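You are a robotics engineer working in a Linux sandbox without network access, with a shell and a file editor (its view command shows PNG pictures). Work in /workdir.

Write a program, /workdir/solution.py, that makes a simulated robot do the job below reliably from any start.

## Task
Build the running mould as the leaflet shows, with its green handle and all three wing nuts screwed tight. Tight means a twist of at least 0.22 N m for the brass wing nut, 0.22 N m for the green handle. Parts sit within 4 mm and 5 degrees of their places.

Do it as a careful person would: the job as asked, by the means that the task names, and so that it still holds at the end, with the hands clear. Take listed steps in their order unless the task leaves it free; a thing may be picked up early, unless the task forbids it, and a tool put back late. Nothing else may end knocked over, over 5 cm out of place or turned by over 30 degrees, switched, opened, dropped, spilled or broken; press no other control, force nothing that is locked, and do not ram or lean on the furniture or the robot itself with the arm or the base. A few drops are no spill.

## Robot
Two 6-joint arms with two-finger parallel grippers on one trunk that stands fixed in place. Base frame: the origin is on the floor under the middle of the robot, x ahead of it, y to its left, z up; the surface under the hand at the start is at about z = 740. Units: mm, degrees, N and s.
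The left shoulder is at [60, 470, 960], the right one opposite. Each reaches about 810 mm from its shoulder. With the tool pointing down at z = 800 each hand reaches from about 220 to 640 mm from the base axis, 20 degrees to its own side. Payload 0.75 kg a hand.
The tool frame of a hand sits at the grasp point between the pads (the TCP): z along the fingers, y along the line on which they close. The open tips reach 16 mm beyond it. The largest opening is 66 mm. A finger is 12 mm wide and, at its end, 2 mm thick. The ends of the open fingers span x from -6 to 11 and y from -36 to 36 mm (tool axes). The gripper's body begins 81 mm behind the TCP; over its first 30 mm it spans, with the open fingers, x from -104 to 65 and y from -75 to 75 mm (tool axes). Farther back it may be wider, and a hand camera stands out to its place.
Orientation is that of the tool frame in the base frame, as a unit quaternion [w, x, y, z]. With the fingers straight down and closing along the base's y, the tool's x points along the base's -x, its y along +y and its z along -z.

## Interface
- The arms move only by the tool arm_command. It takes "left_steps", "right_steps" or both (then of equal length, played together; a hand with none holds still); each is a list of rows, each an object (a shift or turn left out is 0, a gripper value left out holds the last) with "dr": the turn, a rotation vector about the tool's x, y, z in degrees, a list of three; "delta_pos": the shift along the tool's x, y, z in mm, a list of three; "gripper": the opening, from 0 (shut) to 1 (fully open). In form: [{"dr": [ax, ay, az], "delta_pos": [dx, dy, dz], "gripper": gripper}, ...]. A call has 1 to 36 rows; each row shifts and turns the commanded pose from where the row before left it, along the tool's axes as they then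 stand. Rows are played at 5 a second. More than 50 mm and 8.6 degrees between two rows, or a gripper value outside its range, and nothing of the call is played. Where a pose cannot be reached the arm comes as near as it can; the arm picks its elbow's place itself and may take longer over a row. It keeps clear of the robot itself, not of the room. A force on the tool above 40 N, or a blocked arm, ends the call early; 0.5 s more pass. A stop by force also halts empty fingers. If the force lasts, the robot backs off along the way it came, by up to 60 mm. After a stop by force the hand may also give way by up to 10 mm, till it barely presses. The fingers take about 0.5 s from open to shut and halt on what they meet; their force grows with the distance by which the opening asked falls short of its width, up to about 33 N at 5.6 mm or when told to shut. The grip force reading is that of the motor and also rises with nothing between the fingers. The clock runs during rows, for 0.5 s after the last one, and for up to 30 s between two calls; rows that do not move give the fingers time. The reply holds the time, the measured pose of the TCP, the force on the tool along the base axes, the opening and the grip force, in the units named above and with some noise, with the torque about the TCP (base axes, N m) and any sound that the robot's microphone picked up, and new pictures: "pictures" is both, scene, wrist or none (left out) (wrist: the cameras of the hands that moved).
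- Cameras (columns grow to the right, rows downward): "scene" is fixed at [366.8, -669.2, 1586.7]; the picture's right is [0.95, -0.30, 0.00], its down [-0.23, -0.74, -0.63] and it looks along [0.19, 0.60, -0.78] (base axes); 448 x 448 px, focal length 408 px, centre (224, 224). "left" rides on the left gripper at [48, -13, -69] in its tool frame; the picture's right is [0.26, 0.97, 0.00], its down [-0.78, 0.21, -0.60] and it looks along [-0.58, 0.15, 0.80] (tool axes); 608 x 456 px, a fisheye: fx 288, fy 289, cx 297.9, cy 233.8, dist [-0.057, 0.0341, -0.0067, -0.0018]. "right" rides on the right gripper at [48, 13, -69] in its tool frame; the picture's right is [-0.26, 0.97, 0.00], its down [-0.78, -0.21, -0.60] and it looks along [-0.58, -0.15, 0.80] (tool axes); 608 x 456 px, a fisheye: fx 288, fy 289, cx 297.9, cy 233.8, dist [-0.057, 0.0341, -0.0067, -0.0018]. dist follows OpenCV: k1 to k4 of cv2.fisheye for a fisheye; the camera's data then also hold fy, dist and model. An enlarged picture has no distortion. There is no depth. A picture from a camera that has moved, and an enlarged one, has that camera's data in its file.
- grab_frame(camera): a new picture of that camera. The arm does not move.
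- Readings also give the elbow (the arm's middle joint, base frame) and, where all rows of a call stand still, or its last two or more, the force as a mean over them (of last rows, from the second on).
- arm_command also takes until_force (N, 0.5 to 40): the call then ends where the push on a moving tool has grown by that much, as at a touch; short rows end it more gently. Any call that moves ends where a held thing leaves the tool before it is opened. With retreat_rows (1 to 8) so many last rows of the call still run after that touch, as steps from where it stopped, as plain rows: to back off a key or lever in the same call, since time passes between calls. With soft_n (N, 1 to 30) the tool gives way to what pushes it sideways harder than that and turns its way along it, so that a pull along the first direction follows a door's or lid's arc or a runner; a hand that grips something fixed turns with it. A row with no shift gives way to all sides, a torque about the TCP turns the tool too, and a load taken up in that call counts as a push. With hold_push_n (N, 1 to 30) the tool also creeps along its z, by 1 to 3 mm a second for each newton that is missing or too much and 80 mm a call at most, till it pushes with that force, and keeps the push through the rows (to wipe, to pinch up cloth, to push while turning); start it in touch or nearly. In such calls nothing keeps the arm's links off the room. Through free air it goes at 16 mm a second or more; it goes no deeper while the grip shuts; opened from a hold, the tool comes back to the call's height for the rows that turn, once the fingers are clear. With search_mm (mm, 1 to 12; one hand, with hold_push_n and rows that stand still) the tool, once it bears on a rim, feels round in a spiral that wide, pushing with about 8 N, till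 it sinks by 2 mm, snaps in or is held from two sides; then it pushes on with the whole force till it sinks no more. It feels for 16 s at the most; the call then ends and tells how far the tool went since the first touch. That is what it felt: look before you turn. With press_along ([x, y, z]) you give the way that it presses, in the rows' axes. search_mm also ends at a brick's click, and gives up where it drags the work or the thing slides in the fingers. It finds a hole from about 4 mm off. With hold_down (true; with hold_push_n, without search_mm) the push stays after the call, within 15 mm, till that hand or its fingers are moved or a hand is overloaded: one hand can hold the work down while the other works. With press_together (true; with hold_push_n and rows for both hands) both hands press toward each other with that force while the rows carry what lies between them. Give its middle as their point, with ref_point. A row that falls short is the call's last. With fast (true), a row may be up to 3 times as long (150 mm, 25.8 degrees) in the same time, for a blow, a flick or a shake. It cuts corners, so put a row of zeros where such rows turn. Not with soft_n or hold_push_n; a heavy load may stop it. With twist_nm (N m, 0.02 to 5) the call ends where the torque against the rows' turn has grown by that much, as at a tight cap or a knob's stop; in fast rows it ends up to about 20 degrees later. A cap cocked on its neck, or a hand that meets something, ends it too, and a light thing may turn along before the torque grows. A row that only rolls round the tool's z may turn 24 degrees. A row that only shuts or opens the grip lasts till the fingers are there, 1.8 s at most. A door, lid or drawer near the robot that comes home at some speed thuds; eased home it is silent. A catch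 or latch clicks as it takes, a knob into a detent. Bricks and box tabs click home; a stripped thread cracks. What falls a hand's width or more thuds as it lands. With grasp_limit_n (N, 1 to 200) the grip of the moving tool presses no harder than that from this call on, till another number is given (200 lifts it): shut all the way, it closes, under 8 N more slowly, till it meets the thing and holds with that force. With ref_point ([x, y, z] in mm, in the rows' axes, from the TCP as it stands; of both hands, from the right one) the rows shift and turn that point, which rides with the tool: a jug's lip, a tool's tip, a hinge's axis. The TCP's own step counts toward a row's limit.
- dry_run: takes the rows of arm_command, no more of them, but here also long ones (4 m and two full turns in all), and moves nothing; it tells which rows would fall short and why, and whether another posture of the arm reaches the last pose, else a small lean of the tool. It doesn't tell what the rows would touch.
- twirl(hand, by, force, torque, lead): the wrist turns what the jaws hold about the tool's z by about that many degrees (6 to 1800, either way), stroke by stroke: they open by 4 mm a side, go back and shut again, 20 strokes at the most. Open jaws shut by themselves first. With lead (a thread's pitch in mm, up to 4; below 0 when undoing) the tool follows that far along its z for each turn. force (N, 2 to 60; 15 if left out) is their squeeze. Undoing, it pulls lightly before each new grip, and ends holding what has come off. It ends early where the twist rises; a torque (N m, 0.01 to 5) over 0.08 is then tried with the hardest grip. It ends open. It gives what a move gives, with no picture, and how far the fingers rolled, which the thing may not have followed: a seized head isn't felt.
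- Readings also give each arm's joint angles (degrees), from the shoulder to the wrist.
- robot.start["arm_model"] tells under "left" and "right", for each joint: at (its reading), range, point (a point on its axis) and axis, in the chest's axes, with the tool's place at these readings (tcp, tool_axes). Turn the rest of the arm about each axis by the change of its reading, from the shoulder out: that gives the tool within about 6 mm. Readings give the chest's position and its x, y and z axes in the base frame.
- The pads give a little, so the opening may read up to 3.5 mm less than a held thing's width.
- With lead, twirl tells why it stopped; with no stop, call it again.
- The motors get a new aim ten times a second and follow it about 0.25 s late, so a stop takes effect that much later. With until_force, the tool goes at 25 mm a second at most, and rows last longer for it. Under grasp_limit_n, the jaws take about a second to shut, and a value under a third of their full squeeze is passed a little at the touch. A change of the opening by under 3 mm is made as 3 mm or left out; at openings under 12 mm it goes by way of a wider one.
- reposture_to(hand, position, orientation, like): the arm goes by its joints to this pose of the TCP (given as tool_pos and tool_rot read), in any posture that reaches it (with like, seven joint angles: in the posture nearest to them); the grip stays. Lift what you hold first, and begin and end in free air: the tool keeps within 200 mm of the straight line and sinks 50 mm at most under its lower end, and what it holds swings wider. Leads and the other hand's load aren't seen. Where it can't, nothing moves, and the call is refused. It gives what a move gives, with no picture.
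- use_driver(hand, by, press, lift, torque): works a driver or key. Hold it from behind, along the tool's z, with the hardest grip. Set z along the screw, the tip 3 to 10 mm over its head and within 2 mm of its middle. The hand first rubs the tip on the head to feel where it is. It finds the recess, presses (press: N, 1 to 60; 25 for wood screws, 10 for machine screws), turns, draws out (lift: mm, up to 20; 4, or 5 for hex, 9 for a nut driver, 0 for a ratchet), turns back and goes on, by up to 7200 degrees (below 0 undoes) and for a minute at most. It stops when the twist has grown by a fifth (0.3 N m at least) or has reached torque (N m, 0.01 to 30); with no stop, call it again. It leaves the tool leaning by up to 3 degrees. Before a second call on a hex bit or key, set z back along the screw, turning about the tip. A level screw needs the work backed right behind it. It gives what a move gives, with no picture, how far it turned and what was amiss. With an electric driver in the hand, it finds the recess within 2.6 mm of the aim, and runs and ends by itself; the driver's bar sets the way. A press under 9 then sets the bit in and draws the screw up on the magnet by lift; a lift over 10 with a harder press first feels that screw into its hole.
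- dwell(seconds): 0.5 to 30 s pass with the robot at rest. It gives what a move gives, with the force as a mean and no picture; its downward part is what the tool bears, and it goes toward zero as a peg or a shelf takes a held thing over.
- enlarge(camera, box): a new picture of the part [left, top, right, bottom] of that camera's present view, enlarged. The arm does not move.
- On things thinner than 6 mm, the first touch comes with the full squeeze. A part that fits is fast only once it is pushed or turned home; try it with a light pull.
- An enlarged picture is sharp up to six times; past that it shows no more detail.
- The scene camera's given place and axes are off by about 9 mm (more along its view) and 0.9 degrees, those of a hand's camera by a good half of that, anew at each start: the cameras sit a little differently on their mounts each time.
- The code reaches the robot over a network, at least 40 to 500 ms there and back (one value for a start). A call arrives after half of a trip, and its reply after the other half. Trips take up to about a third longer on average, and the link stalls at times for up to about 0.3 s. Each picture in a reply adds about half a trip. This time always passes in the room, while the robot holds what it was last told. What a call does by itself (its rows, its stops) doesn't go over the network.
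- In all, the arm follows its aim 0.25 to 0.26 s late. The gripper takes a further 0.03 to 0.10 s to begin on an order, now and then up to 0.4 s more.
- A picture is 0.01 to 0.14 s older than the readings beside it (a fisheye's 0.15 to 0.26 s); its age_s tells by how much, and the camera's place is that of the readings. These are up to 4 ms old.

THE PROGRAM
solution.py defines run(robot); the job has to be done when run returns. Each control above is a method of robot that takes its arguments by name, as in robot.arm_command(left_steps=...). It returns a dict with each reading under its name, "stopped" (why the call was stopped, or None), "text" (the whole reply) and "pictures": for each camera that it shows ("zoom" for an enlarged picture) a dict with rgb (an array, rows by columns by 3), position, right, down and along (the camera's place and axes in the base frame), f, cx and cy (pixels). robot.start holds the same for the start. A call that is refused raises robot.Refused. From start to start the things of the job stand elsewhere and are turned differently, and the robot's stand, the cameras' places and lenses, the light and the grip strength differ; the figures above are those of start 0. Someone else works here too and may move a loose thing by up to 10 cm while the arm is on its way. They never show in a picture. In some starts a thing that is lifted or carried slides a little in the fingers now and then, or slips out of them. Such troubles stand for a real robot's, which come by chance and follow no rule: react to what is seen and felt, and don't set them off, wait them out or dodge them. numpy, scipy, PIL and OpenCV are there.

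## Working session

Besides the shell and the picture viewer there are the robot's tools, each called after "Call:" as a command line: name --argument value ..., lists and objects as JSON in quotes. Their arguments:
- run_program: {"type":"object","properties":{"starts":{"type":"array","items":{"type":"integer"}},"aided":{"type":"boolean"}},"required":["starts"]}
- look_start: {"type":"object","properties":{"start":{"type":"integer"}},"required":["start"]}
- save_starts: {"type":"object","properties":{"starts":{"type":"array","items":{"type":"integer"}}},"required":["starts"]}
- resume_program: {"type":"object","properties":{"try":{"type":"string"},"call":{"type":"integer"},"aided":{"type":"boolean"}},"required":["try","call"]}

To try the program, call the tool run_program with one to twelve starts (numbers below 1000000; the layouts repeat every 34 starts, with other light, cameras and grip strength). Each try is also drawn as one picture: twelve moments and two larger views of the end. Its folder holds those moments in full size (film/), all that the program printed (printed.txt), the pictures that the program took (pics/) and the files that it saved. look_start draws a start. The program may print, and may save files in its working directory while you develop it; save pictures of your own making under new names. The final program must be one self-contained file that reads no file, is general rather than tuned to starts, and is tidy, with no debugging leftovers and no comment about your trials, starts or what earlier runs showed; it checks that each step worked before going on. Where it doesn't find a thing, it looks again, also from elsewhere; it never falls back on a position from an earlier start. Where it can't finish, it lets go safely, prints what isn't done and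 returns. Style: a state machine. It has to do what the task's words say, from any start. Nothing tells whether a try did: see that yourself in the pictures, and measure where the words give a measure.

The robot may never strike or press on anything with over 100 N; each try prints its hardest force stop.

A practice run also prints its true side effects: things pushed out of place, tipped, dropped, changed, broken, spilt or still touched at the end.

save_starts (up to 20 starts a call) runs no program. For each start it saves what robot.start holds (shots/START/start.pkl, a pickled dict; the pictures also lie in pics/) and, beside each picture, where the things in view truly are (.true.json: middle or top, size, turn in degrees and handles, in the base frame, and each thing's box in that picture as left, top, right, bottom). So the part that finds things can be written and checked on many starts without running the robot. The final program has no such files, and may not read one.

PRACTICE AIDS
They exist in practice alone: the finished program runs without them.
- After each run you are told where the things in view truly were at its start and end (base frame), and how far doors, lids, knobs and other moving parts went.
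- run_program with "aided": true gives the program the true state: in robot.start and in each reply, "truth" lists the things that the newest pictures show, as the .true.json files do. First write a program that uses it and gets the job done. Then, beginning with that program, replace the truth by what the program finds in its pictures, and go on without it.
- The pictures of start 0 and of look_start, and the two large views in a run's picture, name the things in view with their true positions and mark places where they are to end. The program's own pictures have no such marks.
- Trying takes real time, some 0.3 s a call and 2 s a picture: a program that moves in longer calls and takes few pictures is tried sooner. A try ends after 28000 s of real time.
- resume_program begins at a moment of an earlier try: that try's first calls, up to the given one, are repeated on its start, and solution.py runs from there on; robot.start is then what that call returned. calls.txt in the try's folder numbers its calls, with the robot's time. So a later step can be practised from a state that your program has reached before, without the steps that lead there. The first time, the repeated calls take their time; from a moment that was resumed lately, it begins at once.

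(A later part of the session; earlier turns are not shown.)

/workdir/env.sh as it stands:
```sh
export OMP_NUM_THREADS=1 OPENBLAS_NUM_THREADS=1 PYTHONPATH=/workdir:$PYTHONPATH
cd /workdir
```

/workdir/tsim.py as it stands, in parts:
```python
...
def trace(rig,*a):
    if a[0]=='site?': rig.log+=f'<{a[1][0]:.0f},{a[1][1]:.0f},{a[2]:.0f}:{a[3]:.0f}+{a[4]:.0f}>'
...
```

Call:
run_program --starts '[9,4,13,25,1,6]' --aided true

```text
start 9: the program ran to its end; ended at 3048 s after 1711 calls; force stops 0; side effects: none; picture: runs/043_start9/film.png
truly, at the start (base frame, mm): mould slipper middle [479.0, 119.0, 791.0], turned 81.0 degrees; mould stock middle [466.0, 302.0, 791.0], turned -87.0 degrees; zinc template middle [621.0, 569.0, 752.0], turned 110.0 degrees; red brace middle [670.0, -104.0, 746.0], turned 74.0 degrees; red brace middle [719.0, -243.0, 746.0], turned 0.0 degrees; green handle middle [610.0, -414.0, 757.0], turned -3.0 degrees; brass wing nut middle [388.0, -186.0, 748.0], turned 1.0 degrees; brass wing nut middle [465.0, -114.0, 748.0], turned 63.0 degrees; brass wing nut middle [601.0, -307.0, 748.0], turned -25.0 degrees
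truly, at the end (base frame, mm): mould slipper middle [379.0, 89.0, 791.0], turned -88.0 degrees; mould stock middle [444.0, 90.0, 791.0], turned -88.0 degrees; zinc template middle [456.0, 91.0, 777.0], turned -88.0 degrees; red brace middle [448.0, 145.0, 818.0], turned 144.0 degrees; red brace middle [451.0, 36.0, 830.0], turned 40.0 degrees; green handle middle [387.0, 89.0, 834.0], turned 162.0 degrees; brass wing nut middle [382.0, -21.0, 846.0], turned 70.0 degrees; brass wing nut middle [376.0, 198.0, 834.0], turned 160.0 degrees; brass wing nut middle [600.0, -310.0, 746.0], turned -23.0 degrees
HANDLE: the handle is not where it was
HANDLE: the handle has tipped in the fingers
HIGH_NUT: the nut has tipped in the fingers
STOCK_NUT: the nut has not slid as meant
STOCK_NUT: the nut has not slid as meant
STOCK_NUT: there is no free way to move the nut
Not done: stock nut

start 4: the program ran to its end; ended at 1328 s after 663 calls; force stops 0; side effects: none; picture: runs/043_start4/film.png
truly, at the start (base frame, mm): mould slipper middle [526.0, -266.0, 791.0], turned 1.0 degrees; mould stock middle [414.0, 195.0, 791.0], turned -98.0 degrees; zinc template middle [556.0, 410.0, 744.0], turned -113.0 degrees; red brace middle [406.0, -102.0, 746.0], turned -100.0 degrees; red brace middle [535.0, 17.0, 746.0], turned 64.0 degrees; green handle middle [489.0, -527.0, 757.0], turned -25.0 degrees; brass wing nut middle [443.0, -348.0, 748.0], turned 163.0 degrees; brass wing nut middle [782.0, -396.0, 748.0], turned -5.0 degrees; brass wing nut middle [525.0, -163.0, 748.0], turned -39.0 degrees; template rest middle [488.0, 300.0, 781.0], turned -90.0 degrees
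truly, at the end (base frame, mm): mould slipper middle [401.0, 74.0, 791.0], turned 40.0 degrees; mould stock middle [360.0, 123.0, 791.0], turned 40.0 degrees; zinc template middle [622.0, 475.0, 744.0], turned -120.0 degrees; red brace middle [406.0, -102.0, 746.0], turned -100.0 degrees; red brace middle [535.0, 17.0, 746.0], turned 64.0 degrees; green handle middle [462.0, 439.0, 762.0], turned 27.0 degrees; brass wing nut middle [443.0, -348.0, 748.0], turned 163.0 degrees; brass wing nut middle [525.0, -163.0, 748.0], turned -39.0 degrees
SLIPPER: the nut has not slid as meant
TEMPLATE: the template has not slid as meant
TEMPLATE: the template has not slid as meant
TEMPLATE: the template has not slid as meant
Not done: template, handle, low brace, high brace, low nut, high nut, stock nut

start 13: the program ran to its end; ended at 947 s after 522 calls; force stops 0; side effects: none; picture: runs/043_start13/film.png
truly, at the start (base frame, mm): mould slipper middle [434.0, -39.0, 791.0], turned 177.0 degrees; mould stock middle [534.0, 129.0, 791.0], turned -126.0 degrees; zinc template middle [626.0, 369.0, 744.0], turned -99.0 degrees; red brace middle [609.0, -95.0, 746.0], turned -93.0 degrees; red brace middle [515.0, -384.0, 746.0], turned 110.0 degrees; green handle middle [389.0, -276.0, 757.0], turned 180.0 degrees; brass wing nut middle [466.0, -225.0, 748.0], turned -99.0 degrees; brass wing nut middle [419.0, -116.0, 748.0], turned 147.0 degrees; brass wing nut middle [413.0, -498.0, 748.0], turned -149.0 degrees
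truly, at the end (base frame, mm): mould slipper middle [301.0, 66.0, 791.0], turned -85.0 degrees; mould stock middle [366.0, 71.0, 791.0], turned -86.0 degrees; zinc template middle [332.0, -513.0, 744.0], turned -36.0 degrees; red brace middle [609.0, -95.0, 746.0], turned -93.0 degrees; red brace middle [515.0, -384.0, 746.0], turned 110.0 degrees; green handle middle [389.0, -276.0, 757.0], turned 180.0 degrees; brass wing nut middle [466.0, -225.0, 748.0], turned -99.0 degrees; brass wing nut middle [419.0, -116.0, 748.0], turned 147.0 degrees; brass wing nut middle [413.0, -498.0, 748.0], turned -149.0 degrees
TEMPLATE: the right arm cannot reach [361.  68. 850.]
TEMPLATE: there is no free way to move the template
TEMPLATE: there is no free way to move the template
Not done: template, handle, low brace, high brace, low nut, high nut, stock nut
GIVE_UP: the template is not where it was

start 25: the program ran to its end; ended at 1419 s after 937 calls; force stops 0; side effects: none; picture: runs/043_start25/film.png
truly, at the start (base frame, mm): mould slipper middle [470.0, -7.0, 791.0], turned -28.0 degrees; mould stock middle [519.0, 141.0, 791.0], turned -104.0 degrees; zinc template middle [398.0, 373.0, 783.0], turned -33.0 degrees; red brace middle [447.0, -196.0, 746.0], turned -37.0 degrees; red brace middle [335.0, -437.0, 746.0], turned -53.0 degrees; green handle middle [595.0, -163.0, 757.0], turned 156.0 degrees; brass wing nut middle [669.0, -350.0, 748.0], turned -159.0 degrees; brass wing nut middle [461.0, -402.0, 748.0], turned -44.0 degrees; brass wing nut middle [275.0, -207.0, 748.0], turned -34.0 degrees; template rest middle [363.0, 315.0, 781.0], turned -100.0 degrees; leaflet middle [768.0, -80.0, 873.0], turned -96.0 degrees
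truly, at the end (base frame, mm): mould slipper middle [313.0, -8.0, 791.0], turned -26.0 degrees; mould stock middle [340.0, 51.0, 791.0], turned -26.0 degrees; zinc template middle [346.0, 61.0, 777.0], turned -26.0 degrees; red brace middle [447.0, -196.0, 746.0], turned -37.0 degrees; red brace middle [335.0, -437.0, 746.0], turned -53.0 degrees; green handle middle [621.0, -197.0, 762.0], turned -85.0 degrees; brass wing nut middle [669.0, -350.0, 748.0], turned -159.0 degrees; brass wing nut middle [461.0, -402.0, 748.0], turned -44.0 degrees; brass wing nut middle [275.0, -207.0, 748.0], turned -34.0 degrees; template rest middle [363.0, 315.0, 781.0], turned -100.0 degrees
SLIPPER: the slipper has slipped out of the fingers
TEMPLATE: no free way for the left arm
TEMPLATE: the template does not go over its studs
HANDLE: the handle has slipped out of the fingers
HANDLE: there is no free way to move the handle
HANDLE: there is no free way to move the handle
Not done: handle, low brace, high brace, low nut, high nut, stock nut

start 1: the program ran to its end; ended at 3464 s after 2202 calls; force stops 0; side effects: none; picture: runs/043_start1/film.png
truly, at the start (base frame, mm): mould slipper middle [345.0, 26.0, 791.0], turned -105.0 degrees; mould stock middle [528.0, 226.0, 791.0], turned -70.0 degrees; zinc template middle [361.0, 394.0, 789.0], turned -90.0 degrees; red brace middle [539.0, 54.0, 746.0], turned -177.0 degrees; red brace middle [575.0, -387.0, 746.0], turned -139.0 degrees; green handle middle [433.0, -220.0, 757.0], turned 34.0 degrees; brass wing nut middle [313.0, -314.0, 748.0], turned 58.0 degrees; brass wing nut middle [575.0, -80.0, 748.0], turned -159.0 degrees; brass wing nut middle [477.0, -60.0, 748.0], turned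 -60.0 degrees; template rest middle [362.0, 394.0, 781.0], turned -90.0 degrees
truly, at the end (base frame, mm): mould slipper middle [223.0, 199.0, 791.0], turned -104.0 degrees; mould stock middle [287.0, 183.0, 791.0], turned -104.0 degrees; zinc template middle [298.0, 180.0, 777.0], turned -104.0 degrees; red brace middle [304.0, 236.0, 818.0], turned 128.0 degrees; red brace middle [279.0, 129.0, 830.0], turned 24.0 degrees; brass wing nut middle [314.0, -312.0, 747.0], turned 58.0 degrees; brass wing nut middle [575.0, -80.0, 748.0], turned -159.0 degrees; brass wing nut middle [249.0, 306.0, 834.0], turned -74.0 degrees; template rest middle [362.0, 394.0, 781.0], turned -90.0 degrees
TEMPLATE: the template does not go over its studs
TEMPLATE: the template does not go over its studs
LOW_NUT: the left arm was stopped: stopped in row 6 (left hand): the held thing left the tool; the commanded pose is now the measured one
LOW_NUT: the nut is not on its stud
HIGH_NUT: the nut could not be reached: the fingers met something
HIGH_NUT: the nut could not be reached: the fingers met something
HIGH_NUT: the nut could not be reached: the fingers met something
Not done: high nut, stock nut

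start 6: the program ran to its end; ended at 2165 s after 1309 calls; force stops 0; side effects: none; picture: runs/043_start6/film.png
truly, at the start (base frame, mm): mould slipper middle [535.0, 0.0, 791.0], turned -33.0 degrees; mould stock middle [586.0, 239.0, 791.0], turned -109.0 degrees; zinc template middle [454.0, 182.0, 744.0], turned -98.0 degrees; red brace middle [679.0, -314.0, 746.0], turned -81.0 degrees; red brace middle [480.0, -204.0, 746.0], turned 2.0 degrees; green handle middle [551.0, -424.0, 757.0], turned -122.0 degrees; brass wing nut middle [418.0, -343.0, 748.0], turned 139.0 degrees; brass wing nut middle [372.0, -112.0, 748.0], turned 62.0 degrees; brass wing nut middle [546.0, -148.0, 748.0], turned -159.0 degrees; template rest middle [488.0, 350.0, 781.0], turned -90.0 degrees
truly, at the end (base frame, mm): mould slipper middle [333.0, -50.0, 791.0], turned -110.0 degrees; mould stock middle [394.0, -72.0, 791.0], turned -109.0 degrees; zinc template middle [405.0, -76.0, 777.0], turned -109.0 degrees; red brace middle [380.0, -124.0, 830.0], turned -161.0 degrees; red brace middle [417.0, -21.0, 818.0], turned -57.0 degrees; green handle middle [340.0, -53.0, 834.0], turned -56.0 degrees; brass wing nut middle [425.0, -336.0, 746.0], turned 139.0 degrees; brass wing nut middle [296.0, -154.0, 846.0], turned 59.0 degrees; brass wing nut middle [370.0, 54.0, 834.0], turned -43.0 degrees
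SLIPPER: the slipper could not be reached: the fingers met something
STOCK_NUT: the nut has slipped out of the fingers
STOCK_NUT: there is no free way to move the nut
STOCK_NUT: there is no free way to move the nut
Not done: stock nut
```

```bash
. /workdir/env.sh; cd /workdir; cat > tr.sh <<'E'
# tr.sh RUN FROM TO [exclude-regex]
awk -v a=$2 -v b=$3 '{n=substr($1,2)+0} n>=a && n<=b' runs/$1/trace.txt | grep -Ev "${4:-@@@}" | sed 's/  */ /g; s/\[0\. 0\. 0\.\]//; s/\[ /[/g' | cut -c1-${W:-170}
E
bash tr.sh 043_start4 0 700 "inspect|feed|track|site\?"
```

```text
[0] == SURVEY
[72] leaf 0.63 stoc 0.84 slip 0.72 brac 0.85 brac 0.84 temp 0.65 rest 0.78 hand 0.73 nut 0.79 nut 0.75 nut 0.67 []
[72] leaf 0.63 stoc 0.84 slip 0.72 brac 0.85 brac 0.84 temp 0.65 rest 0.78 hand 0.73 nut 0.79 nut 0.75 nut 0.67 []
[72] == PREPARE
[72] site [400. 80.] 40.00 (365.43574505699945, 38.93362274445502)
[72] stock lS(359,206|t0) lD(312,391|t0)
[76] confirm stock 0.81 [0.08 0.54 0.02 0.01 -0.01 -0.03]
[79] confirm stock 0.79 [0.14 -0.08 0.04 0.01 0. 0. ]
[89] stock lD(312,391|t1)
[98] confirm stock 0.79 [-0.11 -0.14 0.01 0.02 -0. -0.02]
[98] == SLIPPER
[98] slipper rS(529,-262|t30) rG(400,80|t30)
[103] confirm slipper 0.59 [0.53 0.09 0.01 0.04 -0.13 0.06]
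[108] confirm slipper 0.44 [-0.41 0.34 -0.11 -0.02 -0.08 -0.09]
[114] slipper rG(400,80|t31)
[124] confirm slipper 0.60 [-0.3 0.41 0.03 0.15 -0.07 0.15]
[124] slide template left [46.19 19.13 0. ] 4.73
[128] confirm template 0.83 [-0.56 -0.62 0.81 1.45 1.03 0.45]
[132] pressing [-0.24 -0.62 1.64] 4.73
[133] slid [-1.47 -4.2 1.41]
[142] template lS(523,425|t22) lD(552,445|t21)
[146] confirm template 0.67 [0.62 1.05 -1.04 0.27 -0.01 -0.43]
[149] confirm template 0.65 [-0.27 -0.41 0.22 -0.16 0.09 0.13]
[157] template lD(552,445|t21)
[166] confirm template 0.67 [-0.92 -0. -0.63 0.93 -0.18 -0.13]
[166] handle rS(513,-532|t0) rD(351,-179|t0)
[171] confirm handle 0.68 [0.77 -0.39 0.44 -0.12 -0.12 -0.51]
[176] confirm handle 0.69 [-0.12 -0.03 0.44 0.69 -0.58 -0.21]
[183] handle rD(351,-179|t1)
[193] confirm handle 0.77 [4.84 2.61 -0.03 0.04 0.36 -6.02]
[193] slide nut right [-160. 0. 0.] 53.86
[196] confirm nut 0.71 [1.13 0.5 -0.18 -0.84 -1.39 4.36]
[200] pressing [0.81 0.74 0.22] 53.86
[201] slid [-0.69 1.44 -7.63]
[210] doubt nut 0.00 0.60 [158.89 -7.4 3.65 30.69 -1.88 -7.18]
[210] Lost set_slipper:2507>make_room:2490>slide:1956 : the nut has not slid as meant
[210] == RECOVER
[288] == SLIPPER
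[288] template lS(551,444|t20) lD(552,445|t21)
[293] confirm template 0.69 [-0.31 1.06 -1.87 1.97 -0.09 -0.3 ]
[299] confirm template 0.65 [-0.09 0.24 -0.02 0.03 0.03 0.11]
[307] template lD(552,445|t20)
[317] confirm template 0.70 [0.24 0.07 -0.65 0.82 -0.12 -0.16]
[317] handle lS(355,-176|t39) lD(460,440|t38)
[321] confirm handle 0.83 [0.22 0.38 0.26 0.8 -0.32 0.16]
[324] confirm handle 0.90 [0.41 -0.01 -0.4 -0.37 0.12 0.3 ]
[330] handle lD(460,440|t38)
[341] confirm handle 0.90 [1.35 2.77 -0.27 -0.27 -0.44 -9.95]
[341] template lS(552,446|t22) lD(543,484|t21)
[345] confirm template 0.70 [0. -0.01 0.18 -0.14 -0.01 -0. ]
[348] confirm template 0.65 [-0.06 -0.19 0.28 -0.49 0. 0.1 ]
[356] template lD(543,484|t21)
[365] confirm template 0.72 [-0.97 -0.42 -0.26 0.07 -0.27 -0.05]
[365] == STOCK
[365] stock lS(312,390|t0) lG(394,86|t0)
[369] confirm stock 0.81 [0.03 -0.2 0.07 -0.05 0.02 -0.23]
[372] confirm stock 0.79 [0.09 -0.07 0.12 -0.08 0.03 0.06]
[379] stock lG(394,86|t0)
[453] == TEMPLATE
[453] template 
[453] slide template left [-0. -50. 0.] 10.97
[456] confirm template 0.70 [-0.84 -0.12 -0.1 0.35 -0.03 0.07]
[460] pressing [2.35 -0.62 1.12] 10.97
[461] slid [-2.7 0.92 -3.17]
[470] doubt template 0.05 0.71 [1.22 49.99 -0.02 1.81 -0.85 0.32]
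[470] Lost put_on:2513>bring:1966>slide:1956 : the template has not slid as meant
[470] == RECOVER
[548] in place? 0.28 [-1.5 -1.46 0.12]
[548] == TEMPLATE
[548] template 
[548] slide template left [-0. -50. 0.] 10.97
[551] confirm template 0.70 [-0.92 0.18 0.02 -0.07 0.36 -0.13]
[555] pressing [1.98 -0.14 0.98] 10.97
[556] slid [1.23 2.26 -3.04]
[565] doubt template 0.04 0.71 [1.43 49.39 0.19 1.86 -1.11 0.36]
[565] Lost put_on:2513>bring:1966>slide:1956 : the template has not slid as meant
[565] == RECOVER
[644] in place? 0.20 [0.22 -0.33 1.9 ]
[644] == TEMPLATE
[644] template 
[644] slide template left [-0. -50. 0.] 10.97
[647] confirm template 0.68 [-0.79 0.33 -0.14 -0.53 0.51 -0.17]
[651] pressing [1.85 0.34 1.05] 10.97
[652] slid [-0.96 1.03 -3.02]
[661] doubt template 0.04 0.70 [1.64 49.73 0. 1.91 -0.84 0.35]
[661] Lost put_on:2513>bring:1966>slide:1956 : the template has not slid as meant
[661] == GIVE_UP
```

```bash
. /workdir/env.sh; cd /workdir; bash tr.sh 043_start13 73 700 "inspect|track|site\?|confirm" | awk '/feed/{c++; if(c>0 && $0!~/@/ && substr($1,2)+0<300) next} 1'; echo; bash tr.sh 043_start25 73 1000 "inspect|track|site\?|confirm|feed"
```

```text
[89] slipper rG(300,60|t0)
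[101] slide template left [0. 50. 0.] 14.71
[109] pressing [3.07 -1.35 1.33] 14.71
[110] slid [5.21 -7.55 1.52]
[119] doubt template 0.10 0.70 [-3.96 19.7 2.25 -1.54 0.88 -18.39]
[119] == STOCK
[119] stock lS(486,166|t0) lG(308,61|t0)
[134] stock lG(308,61|t0)
[207] == TEMPLATE
[207] template lS(546,421|t20) lA(429,-23|t74) rA(429,-23|t17) rG(308,62|t30)
[225] template lA(429,-23|t74) rA(429,-23|t17) rG(308,62|t30)
[235] taker sees 0.88 [-0.06 -1.56 1.03 0.91 -1.18 -0.34]
[239] taker sees 0.71 [0.05 -0.6 -0.74 0.77 -0. -0.24]
[245] template rG(308,62|t30)
[305] feed [-3.7 -0.8 32.1] tip 0.3
[308] feed [-3.3 -1. 32.3] tip 1.6
[311] feed [-3.7 -1. 31.9] tip 2.0
[317] feed [-1.9 -1.4 33.1] tip 0.0
[320] feed [-1.5 -0.4 32.5] tip 0.1
[323] feed [-1. -0. 32.4] tip 0.2
[329] feed [-1.6 -0.2 32.8] tip 0.0
[332] feed [-0.5 0.5 32.2] tip 1.0
[338] feed [-0.6 -1. 32.3] tip 0.1
[341] feed [0.4 -0.9 33.5] tip 2.9
[344] feed [-2.3 -1.3 32.1] tip 2.9
[347] feed [0.5 -2.1 32.5] tip 6.1
[353] feed [-1.3 0.8 32.1] tip 0.0
[356] feed [-2.1 0.1 32.2] tip 0.5
[359] feed [-1.8 0.8 32.1] tip 0.8
[365] feed [-2.1 -2.5 32. ] tip 0.1
[368] feed [-2.4 -2. 32.1] tip 0.1
[371] feed [-2.6 -2.1 32. ] tip 1.2
[377] feed [-0.2 0.6 33.2] tip 0.0
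[380] feed [-0.8 -0.5 33.8] tip 1.1
[383] feed [-1.2 -1.5 32.3] tip 1.2
[386] feed [-1. -1. 33.5] tip 3.4
[389] feed [-0.8 -1.8 32.1] tip 3.4
[392] feed [-0.6 -2. 33.3] tip 3.5
[395] feed [-1.3 -0.9 31.9] tip 3.7
[398] feed [-1.3 -0.9 31.9] tip 4.3
[404] feed [-2.5 -2.1 34.1] tip 0.0
[407] feed [-2.5 -0.9 32.1] tip 1.3
[410] feed [-2.4 -2. 32.4] tip 1.4
[413] feed [-1.8 -2.2 32. ] tip 3.6
[419] feed [0.1 -1. 32.1] tip 0.4
[422] feed [-1.3 -2.2 32.2] tip 0.4
[425] feed [-0.5 -1.9 36. ] tip 2.2
[431] feed [-2.5 -1.5 32.1] tip 0.8
[434] feed [-1.9 -1.8 32.2] tip 1.2
[437] feed [-3.4 -1.2 32. ] tip 3.7
[437] Setback put_on:2514>lower:2119>line:936>posture:929 : the right arm cannot reach [361. 68. 850.]
[437] == RECOVER
[475] doubt handle 0.51 0.53 [31.92 -24.39 -0.27 0.95 0.09 103.39]
[475] == TEMPLATE
[475] template 
[475] Stuck put_on:2513>bring:1964 : there is no free way to move the template
[475] == RECOVER
[510] doubt leaflet 0.44 0.44 [8.7 1.29 -0.05 -0.17 -0.34 1.52]
[510] doubt handle 0.53 0.56 [-1.88 -4.38 -0.14 0.16 -0.36 -6.97]
[510] doubt nut 0.52 0.56 [-53.04 207.51 -0.12 -0.77 1.18 -117.11]
[510] == TEMPLATE
[510] template 
[510] Stuck put_on:2513>bring:1964 : there is no free way to move the template
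[510] == GIVE_UP

[90] slipper lG(360,-40|t11)
[91] Lost set_slipper:2505>put:1897>reach:1808>go:993>follow:917>play:894 : the slipper has slipped out of the fingers
[91] == RECOVER
[171] doubt slipper 0.06 0.76 [40.28 14.72 -1.66 0.8 0.28 0.65]
[171] doubt handle 0.21 0.67 [-3.41 -6.18 -0.35 -0.89 0.16 -8.86]
[171] == SLIPPER
[171] slipper rS(403,-28|t0) rG(360,-40|t0)
[184] slipper rG(360,-40|t0)
[194] == STOCK
[194] stock lS(460,155|t15) lG(364,-32|t15)
[214] stock lG(364,-32|t15)
[287] == TEMPLATE
[287] template lS(356,311|t9) lG(361,-29|t0)
[302] template lG(361,-29|t1)
[302] Setback put_on:2514>lower:2106>reach:1808>go:993>route:987 : no free way for the left arm
[302] == RECOVER
[339] == TEMPLATE
[339] template lG(361,-30|t1)
[568] Setback put_on:2514>lower:2122 : the template does not go over its studs
[568] == RECOVER
[606] == TEMPLATE
[606] template lG(328,-10|t36)
[762] == HANDLE
[762] handle rS(568,-159|t27) rD(580,-419|t28) rD(580,-419|t55) rD(580,-440|t22) rD(580,-440|t0) rG(311,-0|t0)
[777] Lost screw_on:2520>bring:1973>pick:1887>withdraw:1817>line:939>follow:917>play:894 : the handle has slipped out of the fingers
[777] == RECOVER
[856] in place? 0.07 [0.09 -0.11 4.04]
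[856] doubt handle 0.00 0.56 [50.72 -37.05 31.75 -73.65 98.57 93.7 ]
[856] == HANDLE
[856] handle 
[856] Stuck screw_on:2520>bring:1966>slide:1942 : there is no free way to move the handle
[856] == RECOVER
[935] in place? 0.05 [-0.51 -0.14 3.35]
[935] doubt leaflet 0.53 0.48 [0.54 -0.3 -0.11 -0.27 -0.81 -0.14]
[935] == HANDLE
[935] handle 
[935] Stuck screw_on:2520>bring:1966>slide:1942 : there is no free way to move the handle
[935] == GIVE_UP
```

View /workdir/runs/043_start13/film.png

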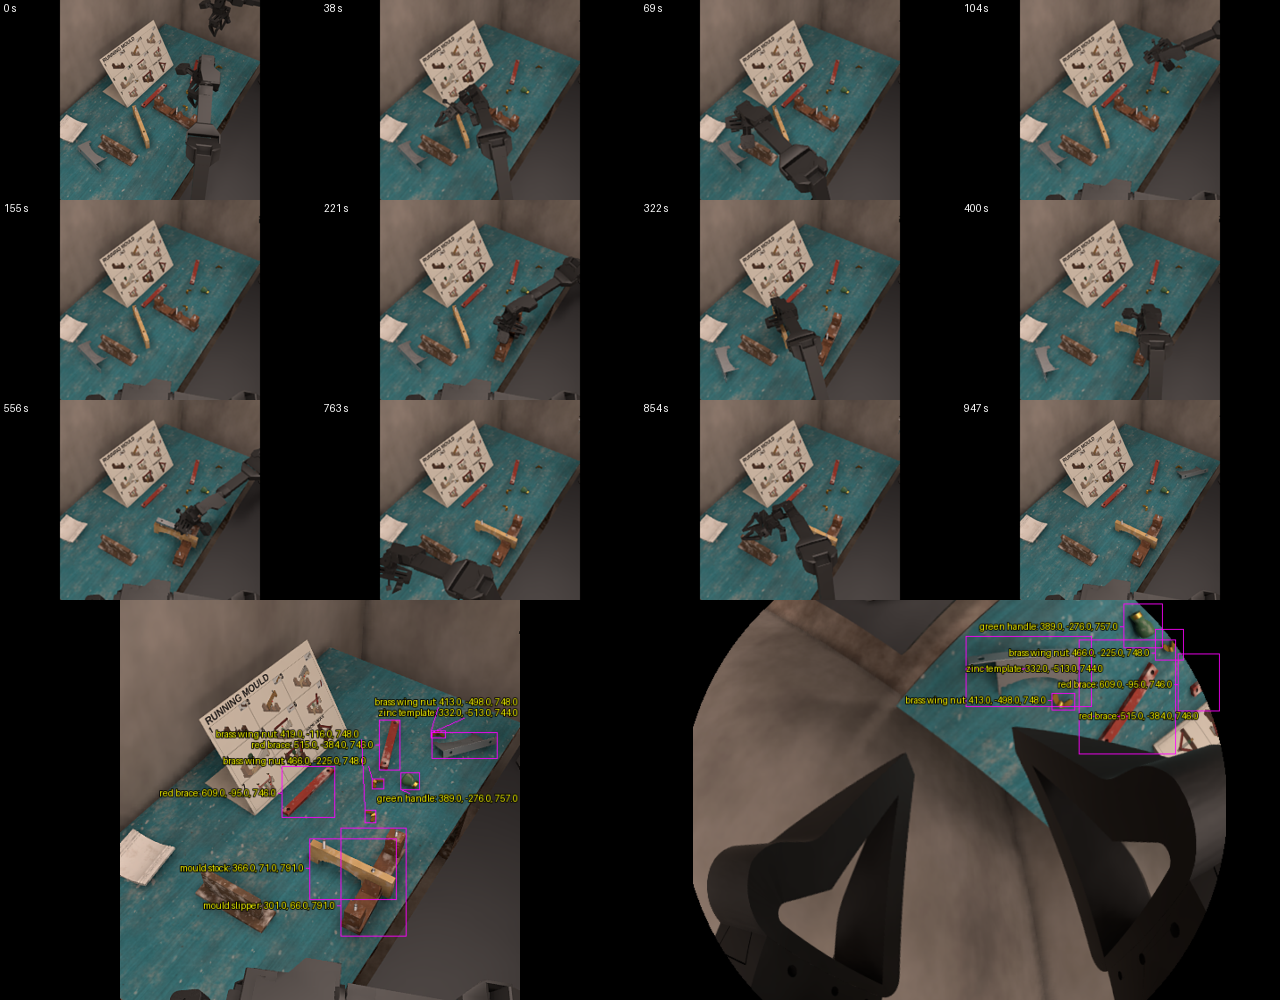

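```bash
. /workdir/env.sh; cd /workdir; bash tr.sh 043_start13 244 305 ; echo; bash tr.sh 043_start25 339 440;  echo; grep -n "==" runs/043_start1/trace.txt | cut -d: -f2 | tr '\n' ' '
```

```text
[245] inspect template 0.79 [-0.32 2.2 0.57 -0.08 0.42 -1.11] 22.90 
[245] template rG(308,62|t30)
[250] inspect template 0.84 [0.44 0.24 -0.67 -0.12 -0.66 -0.12] 22.90 
[250] track 0.71 112 [-0.16 -0.81 -0.01 -0.11] stock yaw -0.24
[254] feed [2.6 -0.1 76.8] tip 0.3
[257] feed [0.8 -0.7 61. ] tip 0.4
[260] feed [0. -1.3 47.6] tip 0.8
[263] feed [1.4 0.1 41.8] tip 1.0
[269] inspect template 0.88 [-0. 0.14 -0.09 -0.14 -0.07 -0.05] 22.90 
[269] track: too little 13.00
[272] feed [1.3 0.1 34.2] tip 0.3
[275] feed [2.1 1. 32. ] tip 0.8
[278] feed [2.2 0.3 32.3] tip 1.1
[281] feed [0.7 1.2 32.4] tip 1.4
[284] inspect template 0.86 [0.21 -0.17 0.63 0.01 0.39 0.1 ] 22.80 
[284] track: too little 19.00
[287] feed [0.8 -0.4 32.1] tip 0.3
[290] feed [-1.1 -0.9 33.9] tip 1.4
[293] feed [-2.9 -0.4 32. ] tip 1.8
[296] feed [-2.5 -0.1 31.9] tip 1.9
[299] feed [-2.4 0. 31.8] tip 1.9
[302] inspect template 0.87 [0.17 -0. 0.54 -0.03 0.29 0.01] 22.80 
[302] track: too little 11.00
[305] feed [-3.7 -0.8 32.1] tip 0.3

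[339] == TEMPLATE
[339] template lG(361,-30|t1)
[342] inspect template 0.91 [0.48 -0.49 1.22 0.72 0.31 0.13] 22.80 
[342] track 0.68 264 [1.34 -1.26 -0.03 -0.24] stock yaw -0.06
[346] feed [2.5 0.5 77.3] tip 0.4
[349] feed [0. 0.9 64.3] tip 0.4
[352] feed [-1.1 0.5 53.2] tip 0.6
[355] feed [-0.9 -0.3 49.8] tip 1.0
[358] feed [-1.4 0. 46.7] tip 1.1
[361] feed [0. 0.4 44.7] tip 1.1
[367] inspect template 0.93 [0.04 -0.11 -0.04 0.04 0.02 -0.04] 22.80 
[367] track 0.75 199 [-1.73 1.22 -0.09 0.21] stock yaw -0.06
[370] feed [2.6 1.8 37.7] tip 0.1
[373] feed [1.2 2.1 33.8] tip 0.1
[376] feed [1.8 1. 32.4] tip 0.3
[379] feed [1.6 1. 32.4] tip 2.4
[382] feed [2.3 1.2 32.6] tip 4.4
[385] inspect template 0.93 [-0.01 -0.05 0.06 0.02 -0.08 -0.02] 22.80 
[385] track 0.80 212 [-0.19 0.66 -0.08 0.15] stock yaw -0.06
[388] feed [1.5 0.9 32.3] tip 0.0
[391] feed [1.4 0.9 32.4] tip 0.1
[394] feed [1.4 1.3 32.4] tip 3.0
[397] inspect template 0.94 [0.02 0.02 -0.01 -0.01 -0.02 0.01] 22.80 
[397] track 0.77 243 [-1.12 0.9 -0.07 0.22] stock yaw -0.06
[400] feed [2.1 0.2 32.5] tip 0.0
[403] feed [1.2 0.5 32.5] tip 0.2
[406] feed [1.3 0.3 32.3] tip 1.6
[409] inspect template 0.95 [0.01 -0.02 0.01 0.01 -0.01 0. ] 22.80 
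[409] track 0.75 261 [-1.41 0.91 -0.01 0.11] stock yaw -0.06
[412] feed [2.2 0. 32.5] tip 0.2
[415] feed [2.4 0.2 32.3] tip 0.9
[418] feed [2.4 -0.1 32.2] tip 0.9
[421] inspect template 0.95 [-0.02 -0.02 -0.08 0. 0.04 -0.02] 22.80 
[421] track 0.75 268 [-1.65 0.91 -0.05 0.08] stock yaw -0.06
[424] feed [1.1 1. 32.4] tip 0.0
[427] feed [1.3 1.2 32.5] tip 1.1
[430] feed [1.1 -0.3 32.5] tip 1.3
[433] inspect template 0.95 [-0.04 -0.01 -0.09 -0. 0.07 -0.02] 22.80 
[433] track 0.75 270 [-1.4 0.76 0.01 0.09] stock yaw -0.06
[436] feed [0.2 0.5 32.3] tip 0.1
[439] feed [1.2 0.3 32.4] tip 0.3

[0] == SURVEY [72] == PREPARE [72] == SLIPPER [170] == STOCK [258] == TEMPLATE [500] == RECOVER [538] == TEMPLATE [789] == RECOVER [827] == TEMPLATE [976] == HANDLE [1192] == LOW_BRACE [1475] == HIGH_BRACE [1562] == LOW_NUT [1733] == RECOVER [1808] == LOW_NUT [1860] == RECOVER [1943] == LOW_NUT [1990] == HIGH_NUT [2009] == RECOVER [2089] == HIGH_NUT [2103] == RECOVER [2184] == HIGH_NUT [2198] == GIVE_UP 
```

```bash
. /workdir/env.sh; cd /workdir; cat sv.py; python sv.py 043_start13 299 317 332 374
```

```text
"""python sv.py RUN n1 n2 ... : draws the views of these calls with the state that followed"""
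from lib import *
run=sys.argv[1]; L=dv.load(run); ims=[]; ns=[int(n) for n in sys.argv[2:] if n[0]!='-']; raw='-r' in sys.argv
for n in ns:
    v,rig=view_at(L,n)
    later=[d for d in L if d['_n']==n+1]
    if later: rig=thaw(later[0]['_before'],None)
    for a in rig.arms:
        if a.load: a.load.T=a.tool(v.q if a.name==v.arm.name else None)@a.hold
    im=draw(v,[] if raw else [b for b in rig.bodies if b.name!='leaflet'],k=2)
    if v.lens is not None and '-f' not in sys.argv: im=im[150:850,250:950]
    ims.append(cv2.resize(im,(700,int(700*im.shape[0]/im.shape[1])),interpolation=cv2.INTER_AREA))
dv.save('tmp/a.png',ims,2 if len(ims)<5 else 3,1.0 if len(ims)<5 else 0.72,ns)
```

View /workdir/tmp/a.png

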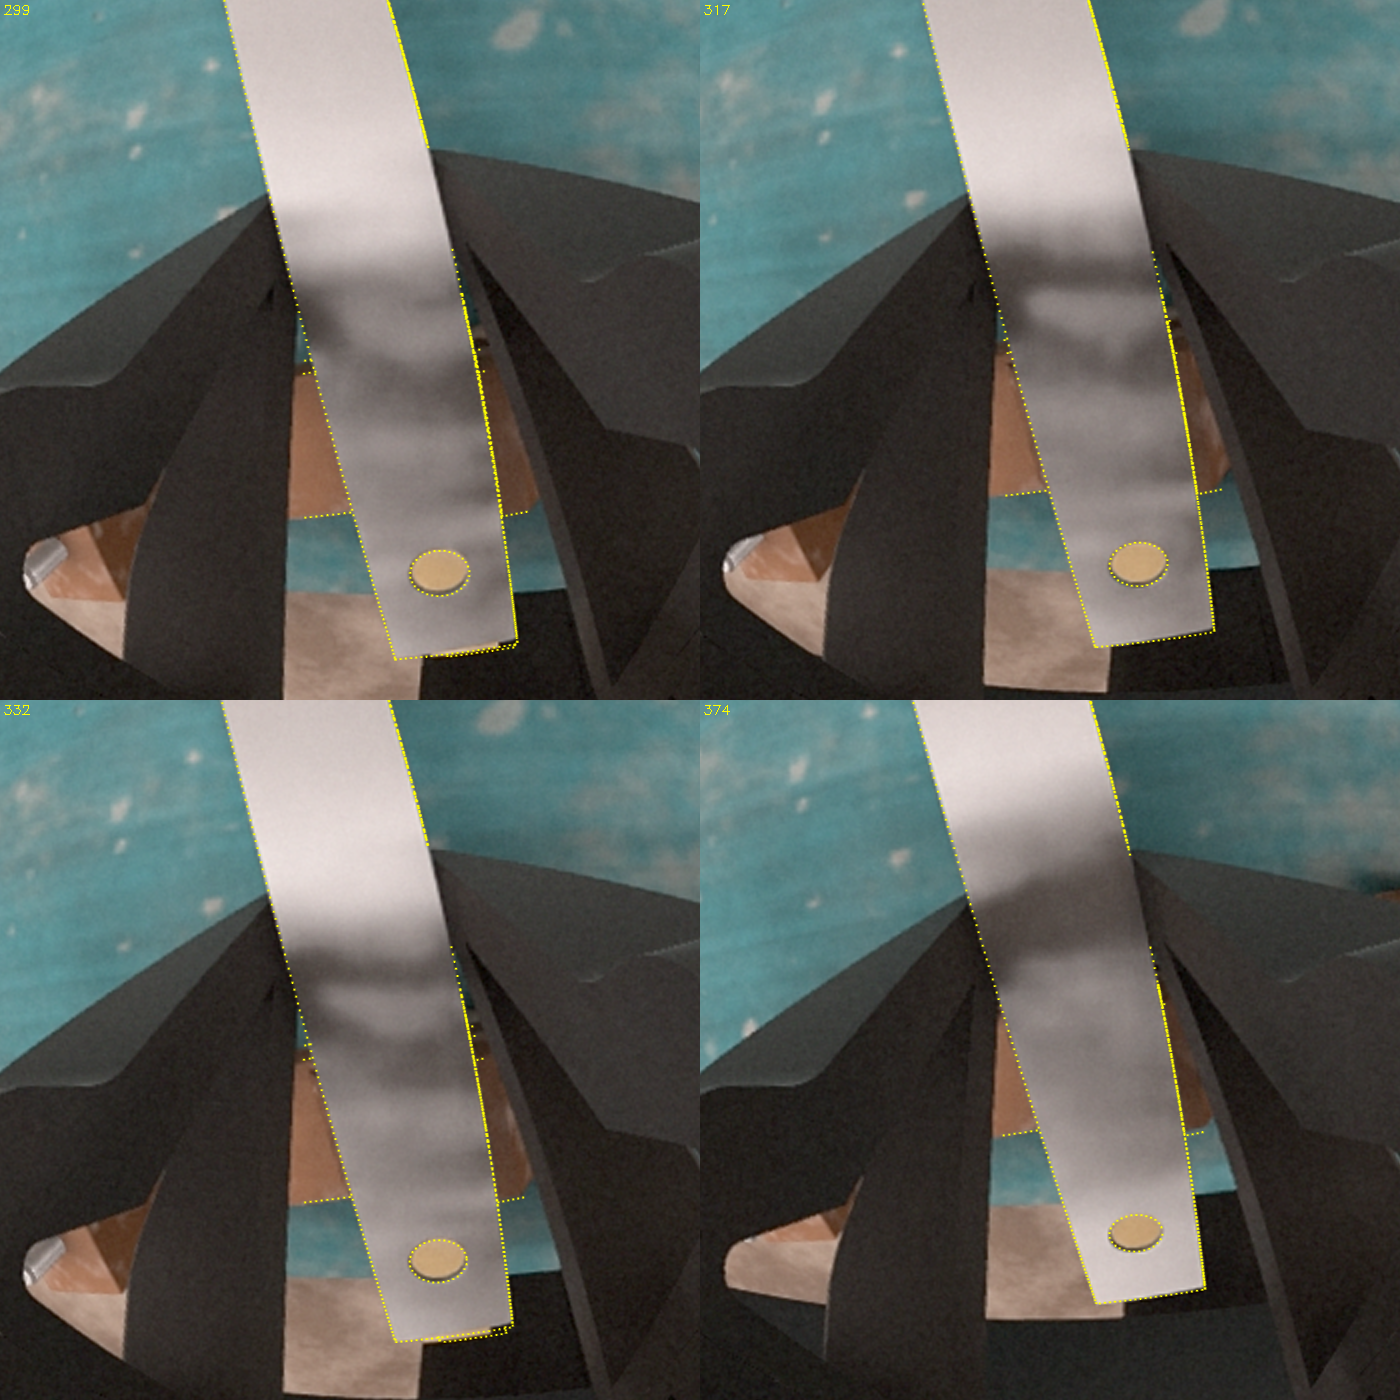

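```bash
. /workdir/env.sh; cd /workdir; bash tr.sh 043_start1 258 345 | cut -c1-110; bash tr.sh 043_start1 827 880 | cut -c1-110; python sv.py 043_start25 376 394 421 436; cp tmp/a.png tmp/b.png
```

```text
[258] track 0.77 741 [0.02 -0.22 0.04 -0.02] stock yaw -0.35
[258] == TEMPLATE
[258] template lS(293,393|t0) lG(307,125|t0)
[262] confirm template 0.90 [-0.8 -1.07 0.17 -1.12 -0.13 -0.11]
[265] confirm template 0.84 [-0.15 -1.83 -0.13 -1.58 -0.13 0. ]
[270] inspect template 0.85 [-0.44 -1. 0.38 0.71 -0.19 -0.1 ] 22.80 
[270] template lG(307,125|t1)
[273] inspect template 0.87 [0.06 -1.15 0.37 1.02 -0.22 0.08] 22.80 
[273] track 0.66 244 [0.03 -0.08 -0.01 -0.02] stock yaw -0.35
[277] feed [-0.9 -0.4 79.7] tip 0.6
[280] feed [0.3 0.3 69.3] tip 0.8
[283] feed [0.4 0.8 69.2] tip 0.7
[286] feed [-0.6 0.3 69.3] tip 0.7
[290] inspect template 0.87 [0.11 -0.09 -0.02 0.02 0.06 -0.07] 22.60 
[290] track 0.73 133 [-0.54 1.7 -0.04 0.16] stock yaw -0.35
[293] feed [3.1 -0.4 38.5] tip 0.1
[296] feed [2.7 -1.6 36.1] tip 0.2
[299] feed [3.3 -1.1 34.3] tip 0.1
[302] feed [2.8 -0.9 32.7] tip 0.1
[305] feed [2.6 -1. 32.7] tip 0.3
[308] feed [2.8 -1. 32.9] tip 0.6
[311] inspect template 0.89 [-0.01 0.04 -0.02 -0.02 0.04 0.01] 22.60 
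[311] track 0.73 156 [0.06 0.49 -0.05 0.02] stock yaw -0.35
[314] feed [1.7 0.1 34.2] tip 0.1
[317] feed [1.9 -0.2 32.7] tip 0.0
[320] feed [2. -0.1 32.8] tip 0.3
[323] feed [2.5 0.1 32.9] tip 0.3
[326] inspect template 0.89 [0.09 -0. -0.03 -0.01 0.01 -0.01] 22.60 
[326] track 0.72 168 [-0.65 0.84 -0.06 0.16] stock yaw -0.35
[329] feed [0.7 -0.4 32.5] tip 0.0
[332] feed [1.1 0.4 32.8] tip 0.7
[335] feed [0.6 -0.1 32.7] tip 0.6
[338] inspect template 0.89 [-0.03 -0.02 -0.05 0.02 0.02 0. ] 22.60 
[338] track 0.72 184 [-0.33 1.35 -0.07 0.11] stock yaw -0.35
[341] feed [3.6 -0.9 32.6] tip 0.1
[344] feed [3.4 -0.6 32.6] tip 0.1
[827] doubt nut 0.54 0.56 [-0.28 0.14 -0.68 -4.23 10.78 -179.53]
[827] == TEMPLATE
[827] template lG(293,183|t13)
[830] inspect template 0.90 [-0.76 0.48 0.78 -0.18 -0.33 0.17] 22.60 
[830] track 0.74 299 [0.17 -0.69 -0.1 -0.08] stock yaw -0.35
[834] feed [-1. -0.3 78.5] tip 0.4
[837] feed [-0.4 0.3 68.4] tip 0.3
[840] feed [-1.1 -0.1 57.9] tip 0.4
[843] feed [-0.8 0.1 49.9] tip 0.4
[846] feed [-0.6 0.1 47.5] tip 0.3
[849] feed [-1.2 -0.4 45.1] tip 0.3
[852] inspect template 0.86 [0.04 -0.01 -0.01 0.01 0.01 -0. ] 22.60 
[852] track 0.76 267 [-0.04 -0.19 -0.14 0.02] stock yaw -0.35
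[855] feed [0.9 -0.6 38.2] tip 0.0
[858] feed [0.7 0. 36.3] tip 0.0
[861] feed [0.6 0.2 33. ] tip 0.1
[864] feed [1.3 -0.2 32.8] tip 1.3
[867] feed [3.2 0.1 32.7] tip 1.5
[870] inspect template 0.87 [0.09 -0.05 0.06 0.03 -0.04 -0.02] 22.60 
[870] track 0.73 268 [-0.07 -0.16 -0.12 -0. ] stock yaw -0.35
[873] feed [1. -0.2 33.3] tip 0.1
[876] feed [1.2 -0.1 32.7] tip 0.0
[879] feed [1.2 0.3 32.6] tip 0.2
```

```bash
. /workdir/env.sh; cd /workdir; bash tr.sh 043_start1 1562 2300 "track|twist|stroke|sight" | cut -c1-150; echo; bash tr.sh 043_start6 73 110 "track|twist|stroke|sight|site" | cut -c1-150;  bash tr.sh 043_start6 1100 2300 "track|twist|stroke|sight" | cut -c1-150
```

```text
[1562] == LOW_NUT
[1562] nut rS(258,-78|t49) rD(260,-80|t45) lD(260,-80|t0) lG(245,297|t0)
[1567] confirm nut 0.53 [-0.92 -0.16 -0.12 -1.14 -0.49 -0.42]
[1571] confirm nut 0.62 [0.14 0.24 0.07 -0.57 -0.1 0.54]
[1577] inspect nut 0.72 [-0.01 0.09 -0.15 0.27 -0.27 0.05] 39.60 
[1577] nut rD(260,-80|t45) lD(260,-80|t0) lG(245,297|t0)
[1580] inspect nut 0.70 [0.64 0.34 -1.47 -0.1 -0.01 0.15] 39.60 
[1586] confirm nut 0.62 [-0.72 0.5 -0.67 0.07 1. 0.33]
[1586] nut lS(259,-79|t1) lG(245,297|t0)
[1591] confirm nut 0.62 [0.51 -0.08 -0.41 0.27 0.23 -0.38]
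[1595] confirm nut 0.65 [-0.41 -0.07 -0.59 -0.5 -0.62 0.45]
[1602] inspect nut 0.61 [-0.27 0.23 -0.77 0.55 -0.44 0.11] 39.60 
[1602] nut lG(245,297|t1)
[1606] inspect nut 0.79 [0.05 -0.01 -0.07 -0.17 -0.16 0.18] 39.60 
[1610] inspect nut 0.74 [0.12 -0.07 -0.15 0.25 -0. 0.13] 39.60 
[1613] feed [0.1 -0.4 3.6] tip 0.5
[1616] feed [0.4 -0.7 0.8] tip 0.4
[1619] feed [-0. -0.2 -1.4] tip 1.1
[1622] feed [-0.1 -0.1 -1.7] tip 1.7
[1625] feed [-0.1 -0. -1.8] tip 2.6
[1630] inspect nut 0.77 [-0.13 -0.06 -3.66 0.25 -0.87 -0.5 ] 37.20 
[1630] thread -1.77 -2.36 -159.16 37.20
[1633] inspect nut 0.76 [-0.19 0.01 -0.09 0.01 -0.84 -0.04] 37.20 
[1633] pull -2.08 4.60 2.24 [-0.32 1.78]
[1636] inspect nut 0.77 [0.28 -0.03 -0.36 -0.09 1.13 0.08] 37.20 
[1715] pressing [-2.91 -0.72 0.93] 41.81
[1733] Stopped screw_on:2525>wrench:2366>release:2281>lean:1840>play:896 : the left arm was stopped: stopped in row 6 (left hand): the held thing left
[1733] == RECOVER
[1808] == LOW_NUT
[1836] pressing [0.94 2.15 7.98] 41.81
[1860] == RECOVER
[1943] in place? 0.63 [-0.13 -0.1 1.18]
[1943] doubt nut 0.52 0.53 [0.08 0.01 -0.34 -0.11 -0.69 -0.1 ]
[1943] == LOW_NUT
[1970] pressing [0.88 5.16 10.37] 27.43
[1990] == HIGH_NUT
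[1990] nut rS(302,-310|t43) rD(260,-80|t45) lD(260,-80|t0) lG(196,92|t0)
[1995] confirm nut 0.70 [-0.16 0.18 0.7 0.25 3.28 -0.16]
[1995] nut rS(302,-309|t1) rA(413,-51|t36) lA(413,-51|t56) lG(196,92|t0)
[1999] confirm nut 0.72 [-0.3 0.43 -0.41 0.32 -2.17 0.47]
[2005] confirm nut 0.67 [-0.04 -0.21 0.04 0.83 0.33 -0.04]
[2009] Lost screw_on:2520>bring:1973>pick:1882 : the nut could not be reached: the fingers met something
[2009] == RECOVER
[2089] in place? 0.15 [-0.14 0.4 3.34]
[2089] == HIGH_NUT
[2089] nut rS(303,-308|t10) rA(413,-51|t36) lA(413,-51|t56) lG(196,92|t0)
[2093] confirm nut 0.77 [-0.02 -0.05 0.54 0.04 1.76 -1.16]
[2099] confirm nut 0.67 [-0.18 0.26 0.36 -0.43 4.3 -1.82]
[2103] Lost screw_on:2520>bring:1973>pick:1882 : the nut could not be reached: the fingers met something
[2103] == RECOVER
[2184] in place? 0.17 [-0.44 -0.54 -1.83]
[2184] == HIGH_NUT
[2184] nut rS(303,-308|t3) rA(413,-51|t34) lA(413,-51|t56) lG(196,92|t0)
[2188] confirm nut 0.65 [-0.51 0.29 -0.92 -2.29 -2.02 0.53]
[2194] confirm nut 0.67 [0.48 0.35 -0.36 0.61 -0.16 -0. ]
[2198] Lost screw_on:2520>bring:1973>pick:1882 : the nut could not be reached: the fingers met something
[2198] == GIVE_UP

[76] confirm nut 0.76 [-0.73 -0.02 -0.16 -0.5 -0.32 0.41]
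[79] confirm nut 0.75 [0.19 0.08 0.29 0.25 -0.05 0.04]
[86] inspect nut 0.79 [0.06 0.28 -0.35 -0.13 -0.16 0.26] 39.40 
[86] nut rD(540,-560|t45)
[90] inspect nut 0.73 [0.42 0.01 -0.25 0.04 1.32 0.2 ] 39.40 
[97] confirm nut 0.68 [0.21 -0.28 -0.21 0.86 -0.31 -0.07]
[97] == SLIPPER
[97] slipper lS(537,5|t30) lG(340,-60|t30)
[102] confirm slipper 0.54 [-0.28 0.66 -0.03 0.01 0.06 -0.17]
[107] confirm slipper 0.49 [-0.68 0.09 -0.14 0.05 -0.19 0.07]
[1114] pressing [1.01 -0.6 0.38] 31.72
[1138] == STOCK_NUT
[1138] nut rS(416,-346|t45) rD(420,-320|t45) rD(420,-320|t0) rG(468,-91|t0)
[1143] confirm nut 0.83 [-0.17 -0.78 -0.45 0.4 0.07 0.2 ]
[1146] confirm nut 0.77 [-0.13 -0.17 0.07 -0.15 0.13 0.18]
[1150] Lost screw_on:2520>bring:1973>pick:1887>withdraw:1817>line:939>follow:917>play:894 : the nut has slipped out of the fingers
[1150] == RECOVER
[1229] in place? 0.11 [0.09 -0.02 2.4 ]
[1229] doubt nut 0.12 0.69 [7.91 9.54 3.82 -23.15 20.43 -0.47]
[1229] == STOCK_NUT
[1229] nut 
[1229] Stuck screw_on:2520>bring:1966>slide:1942 : there is no free way to move the nut
[1229] == RECOVER
[1307] in place? 0.13 [0.31 0.03 0.57]
[1307] == STOCK_NUT
[1307] nut 
[1307] Stuck screw_on:2520>bring:1966>slide:1942 : there is no free way to move the nut
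[1307] == GIVE_UP
```

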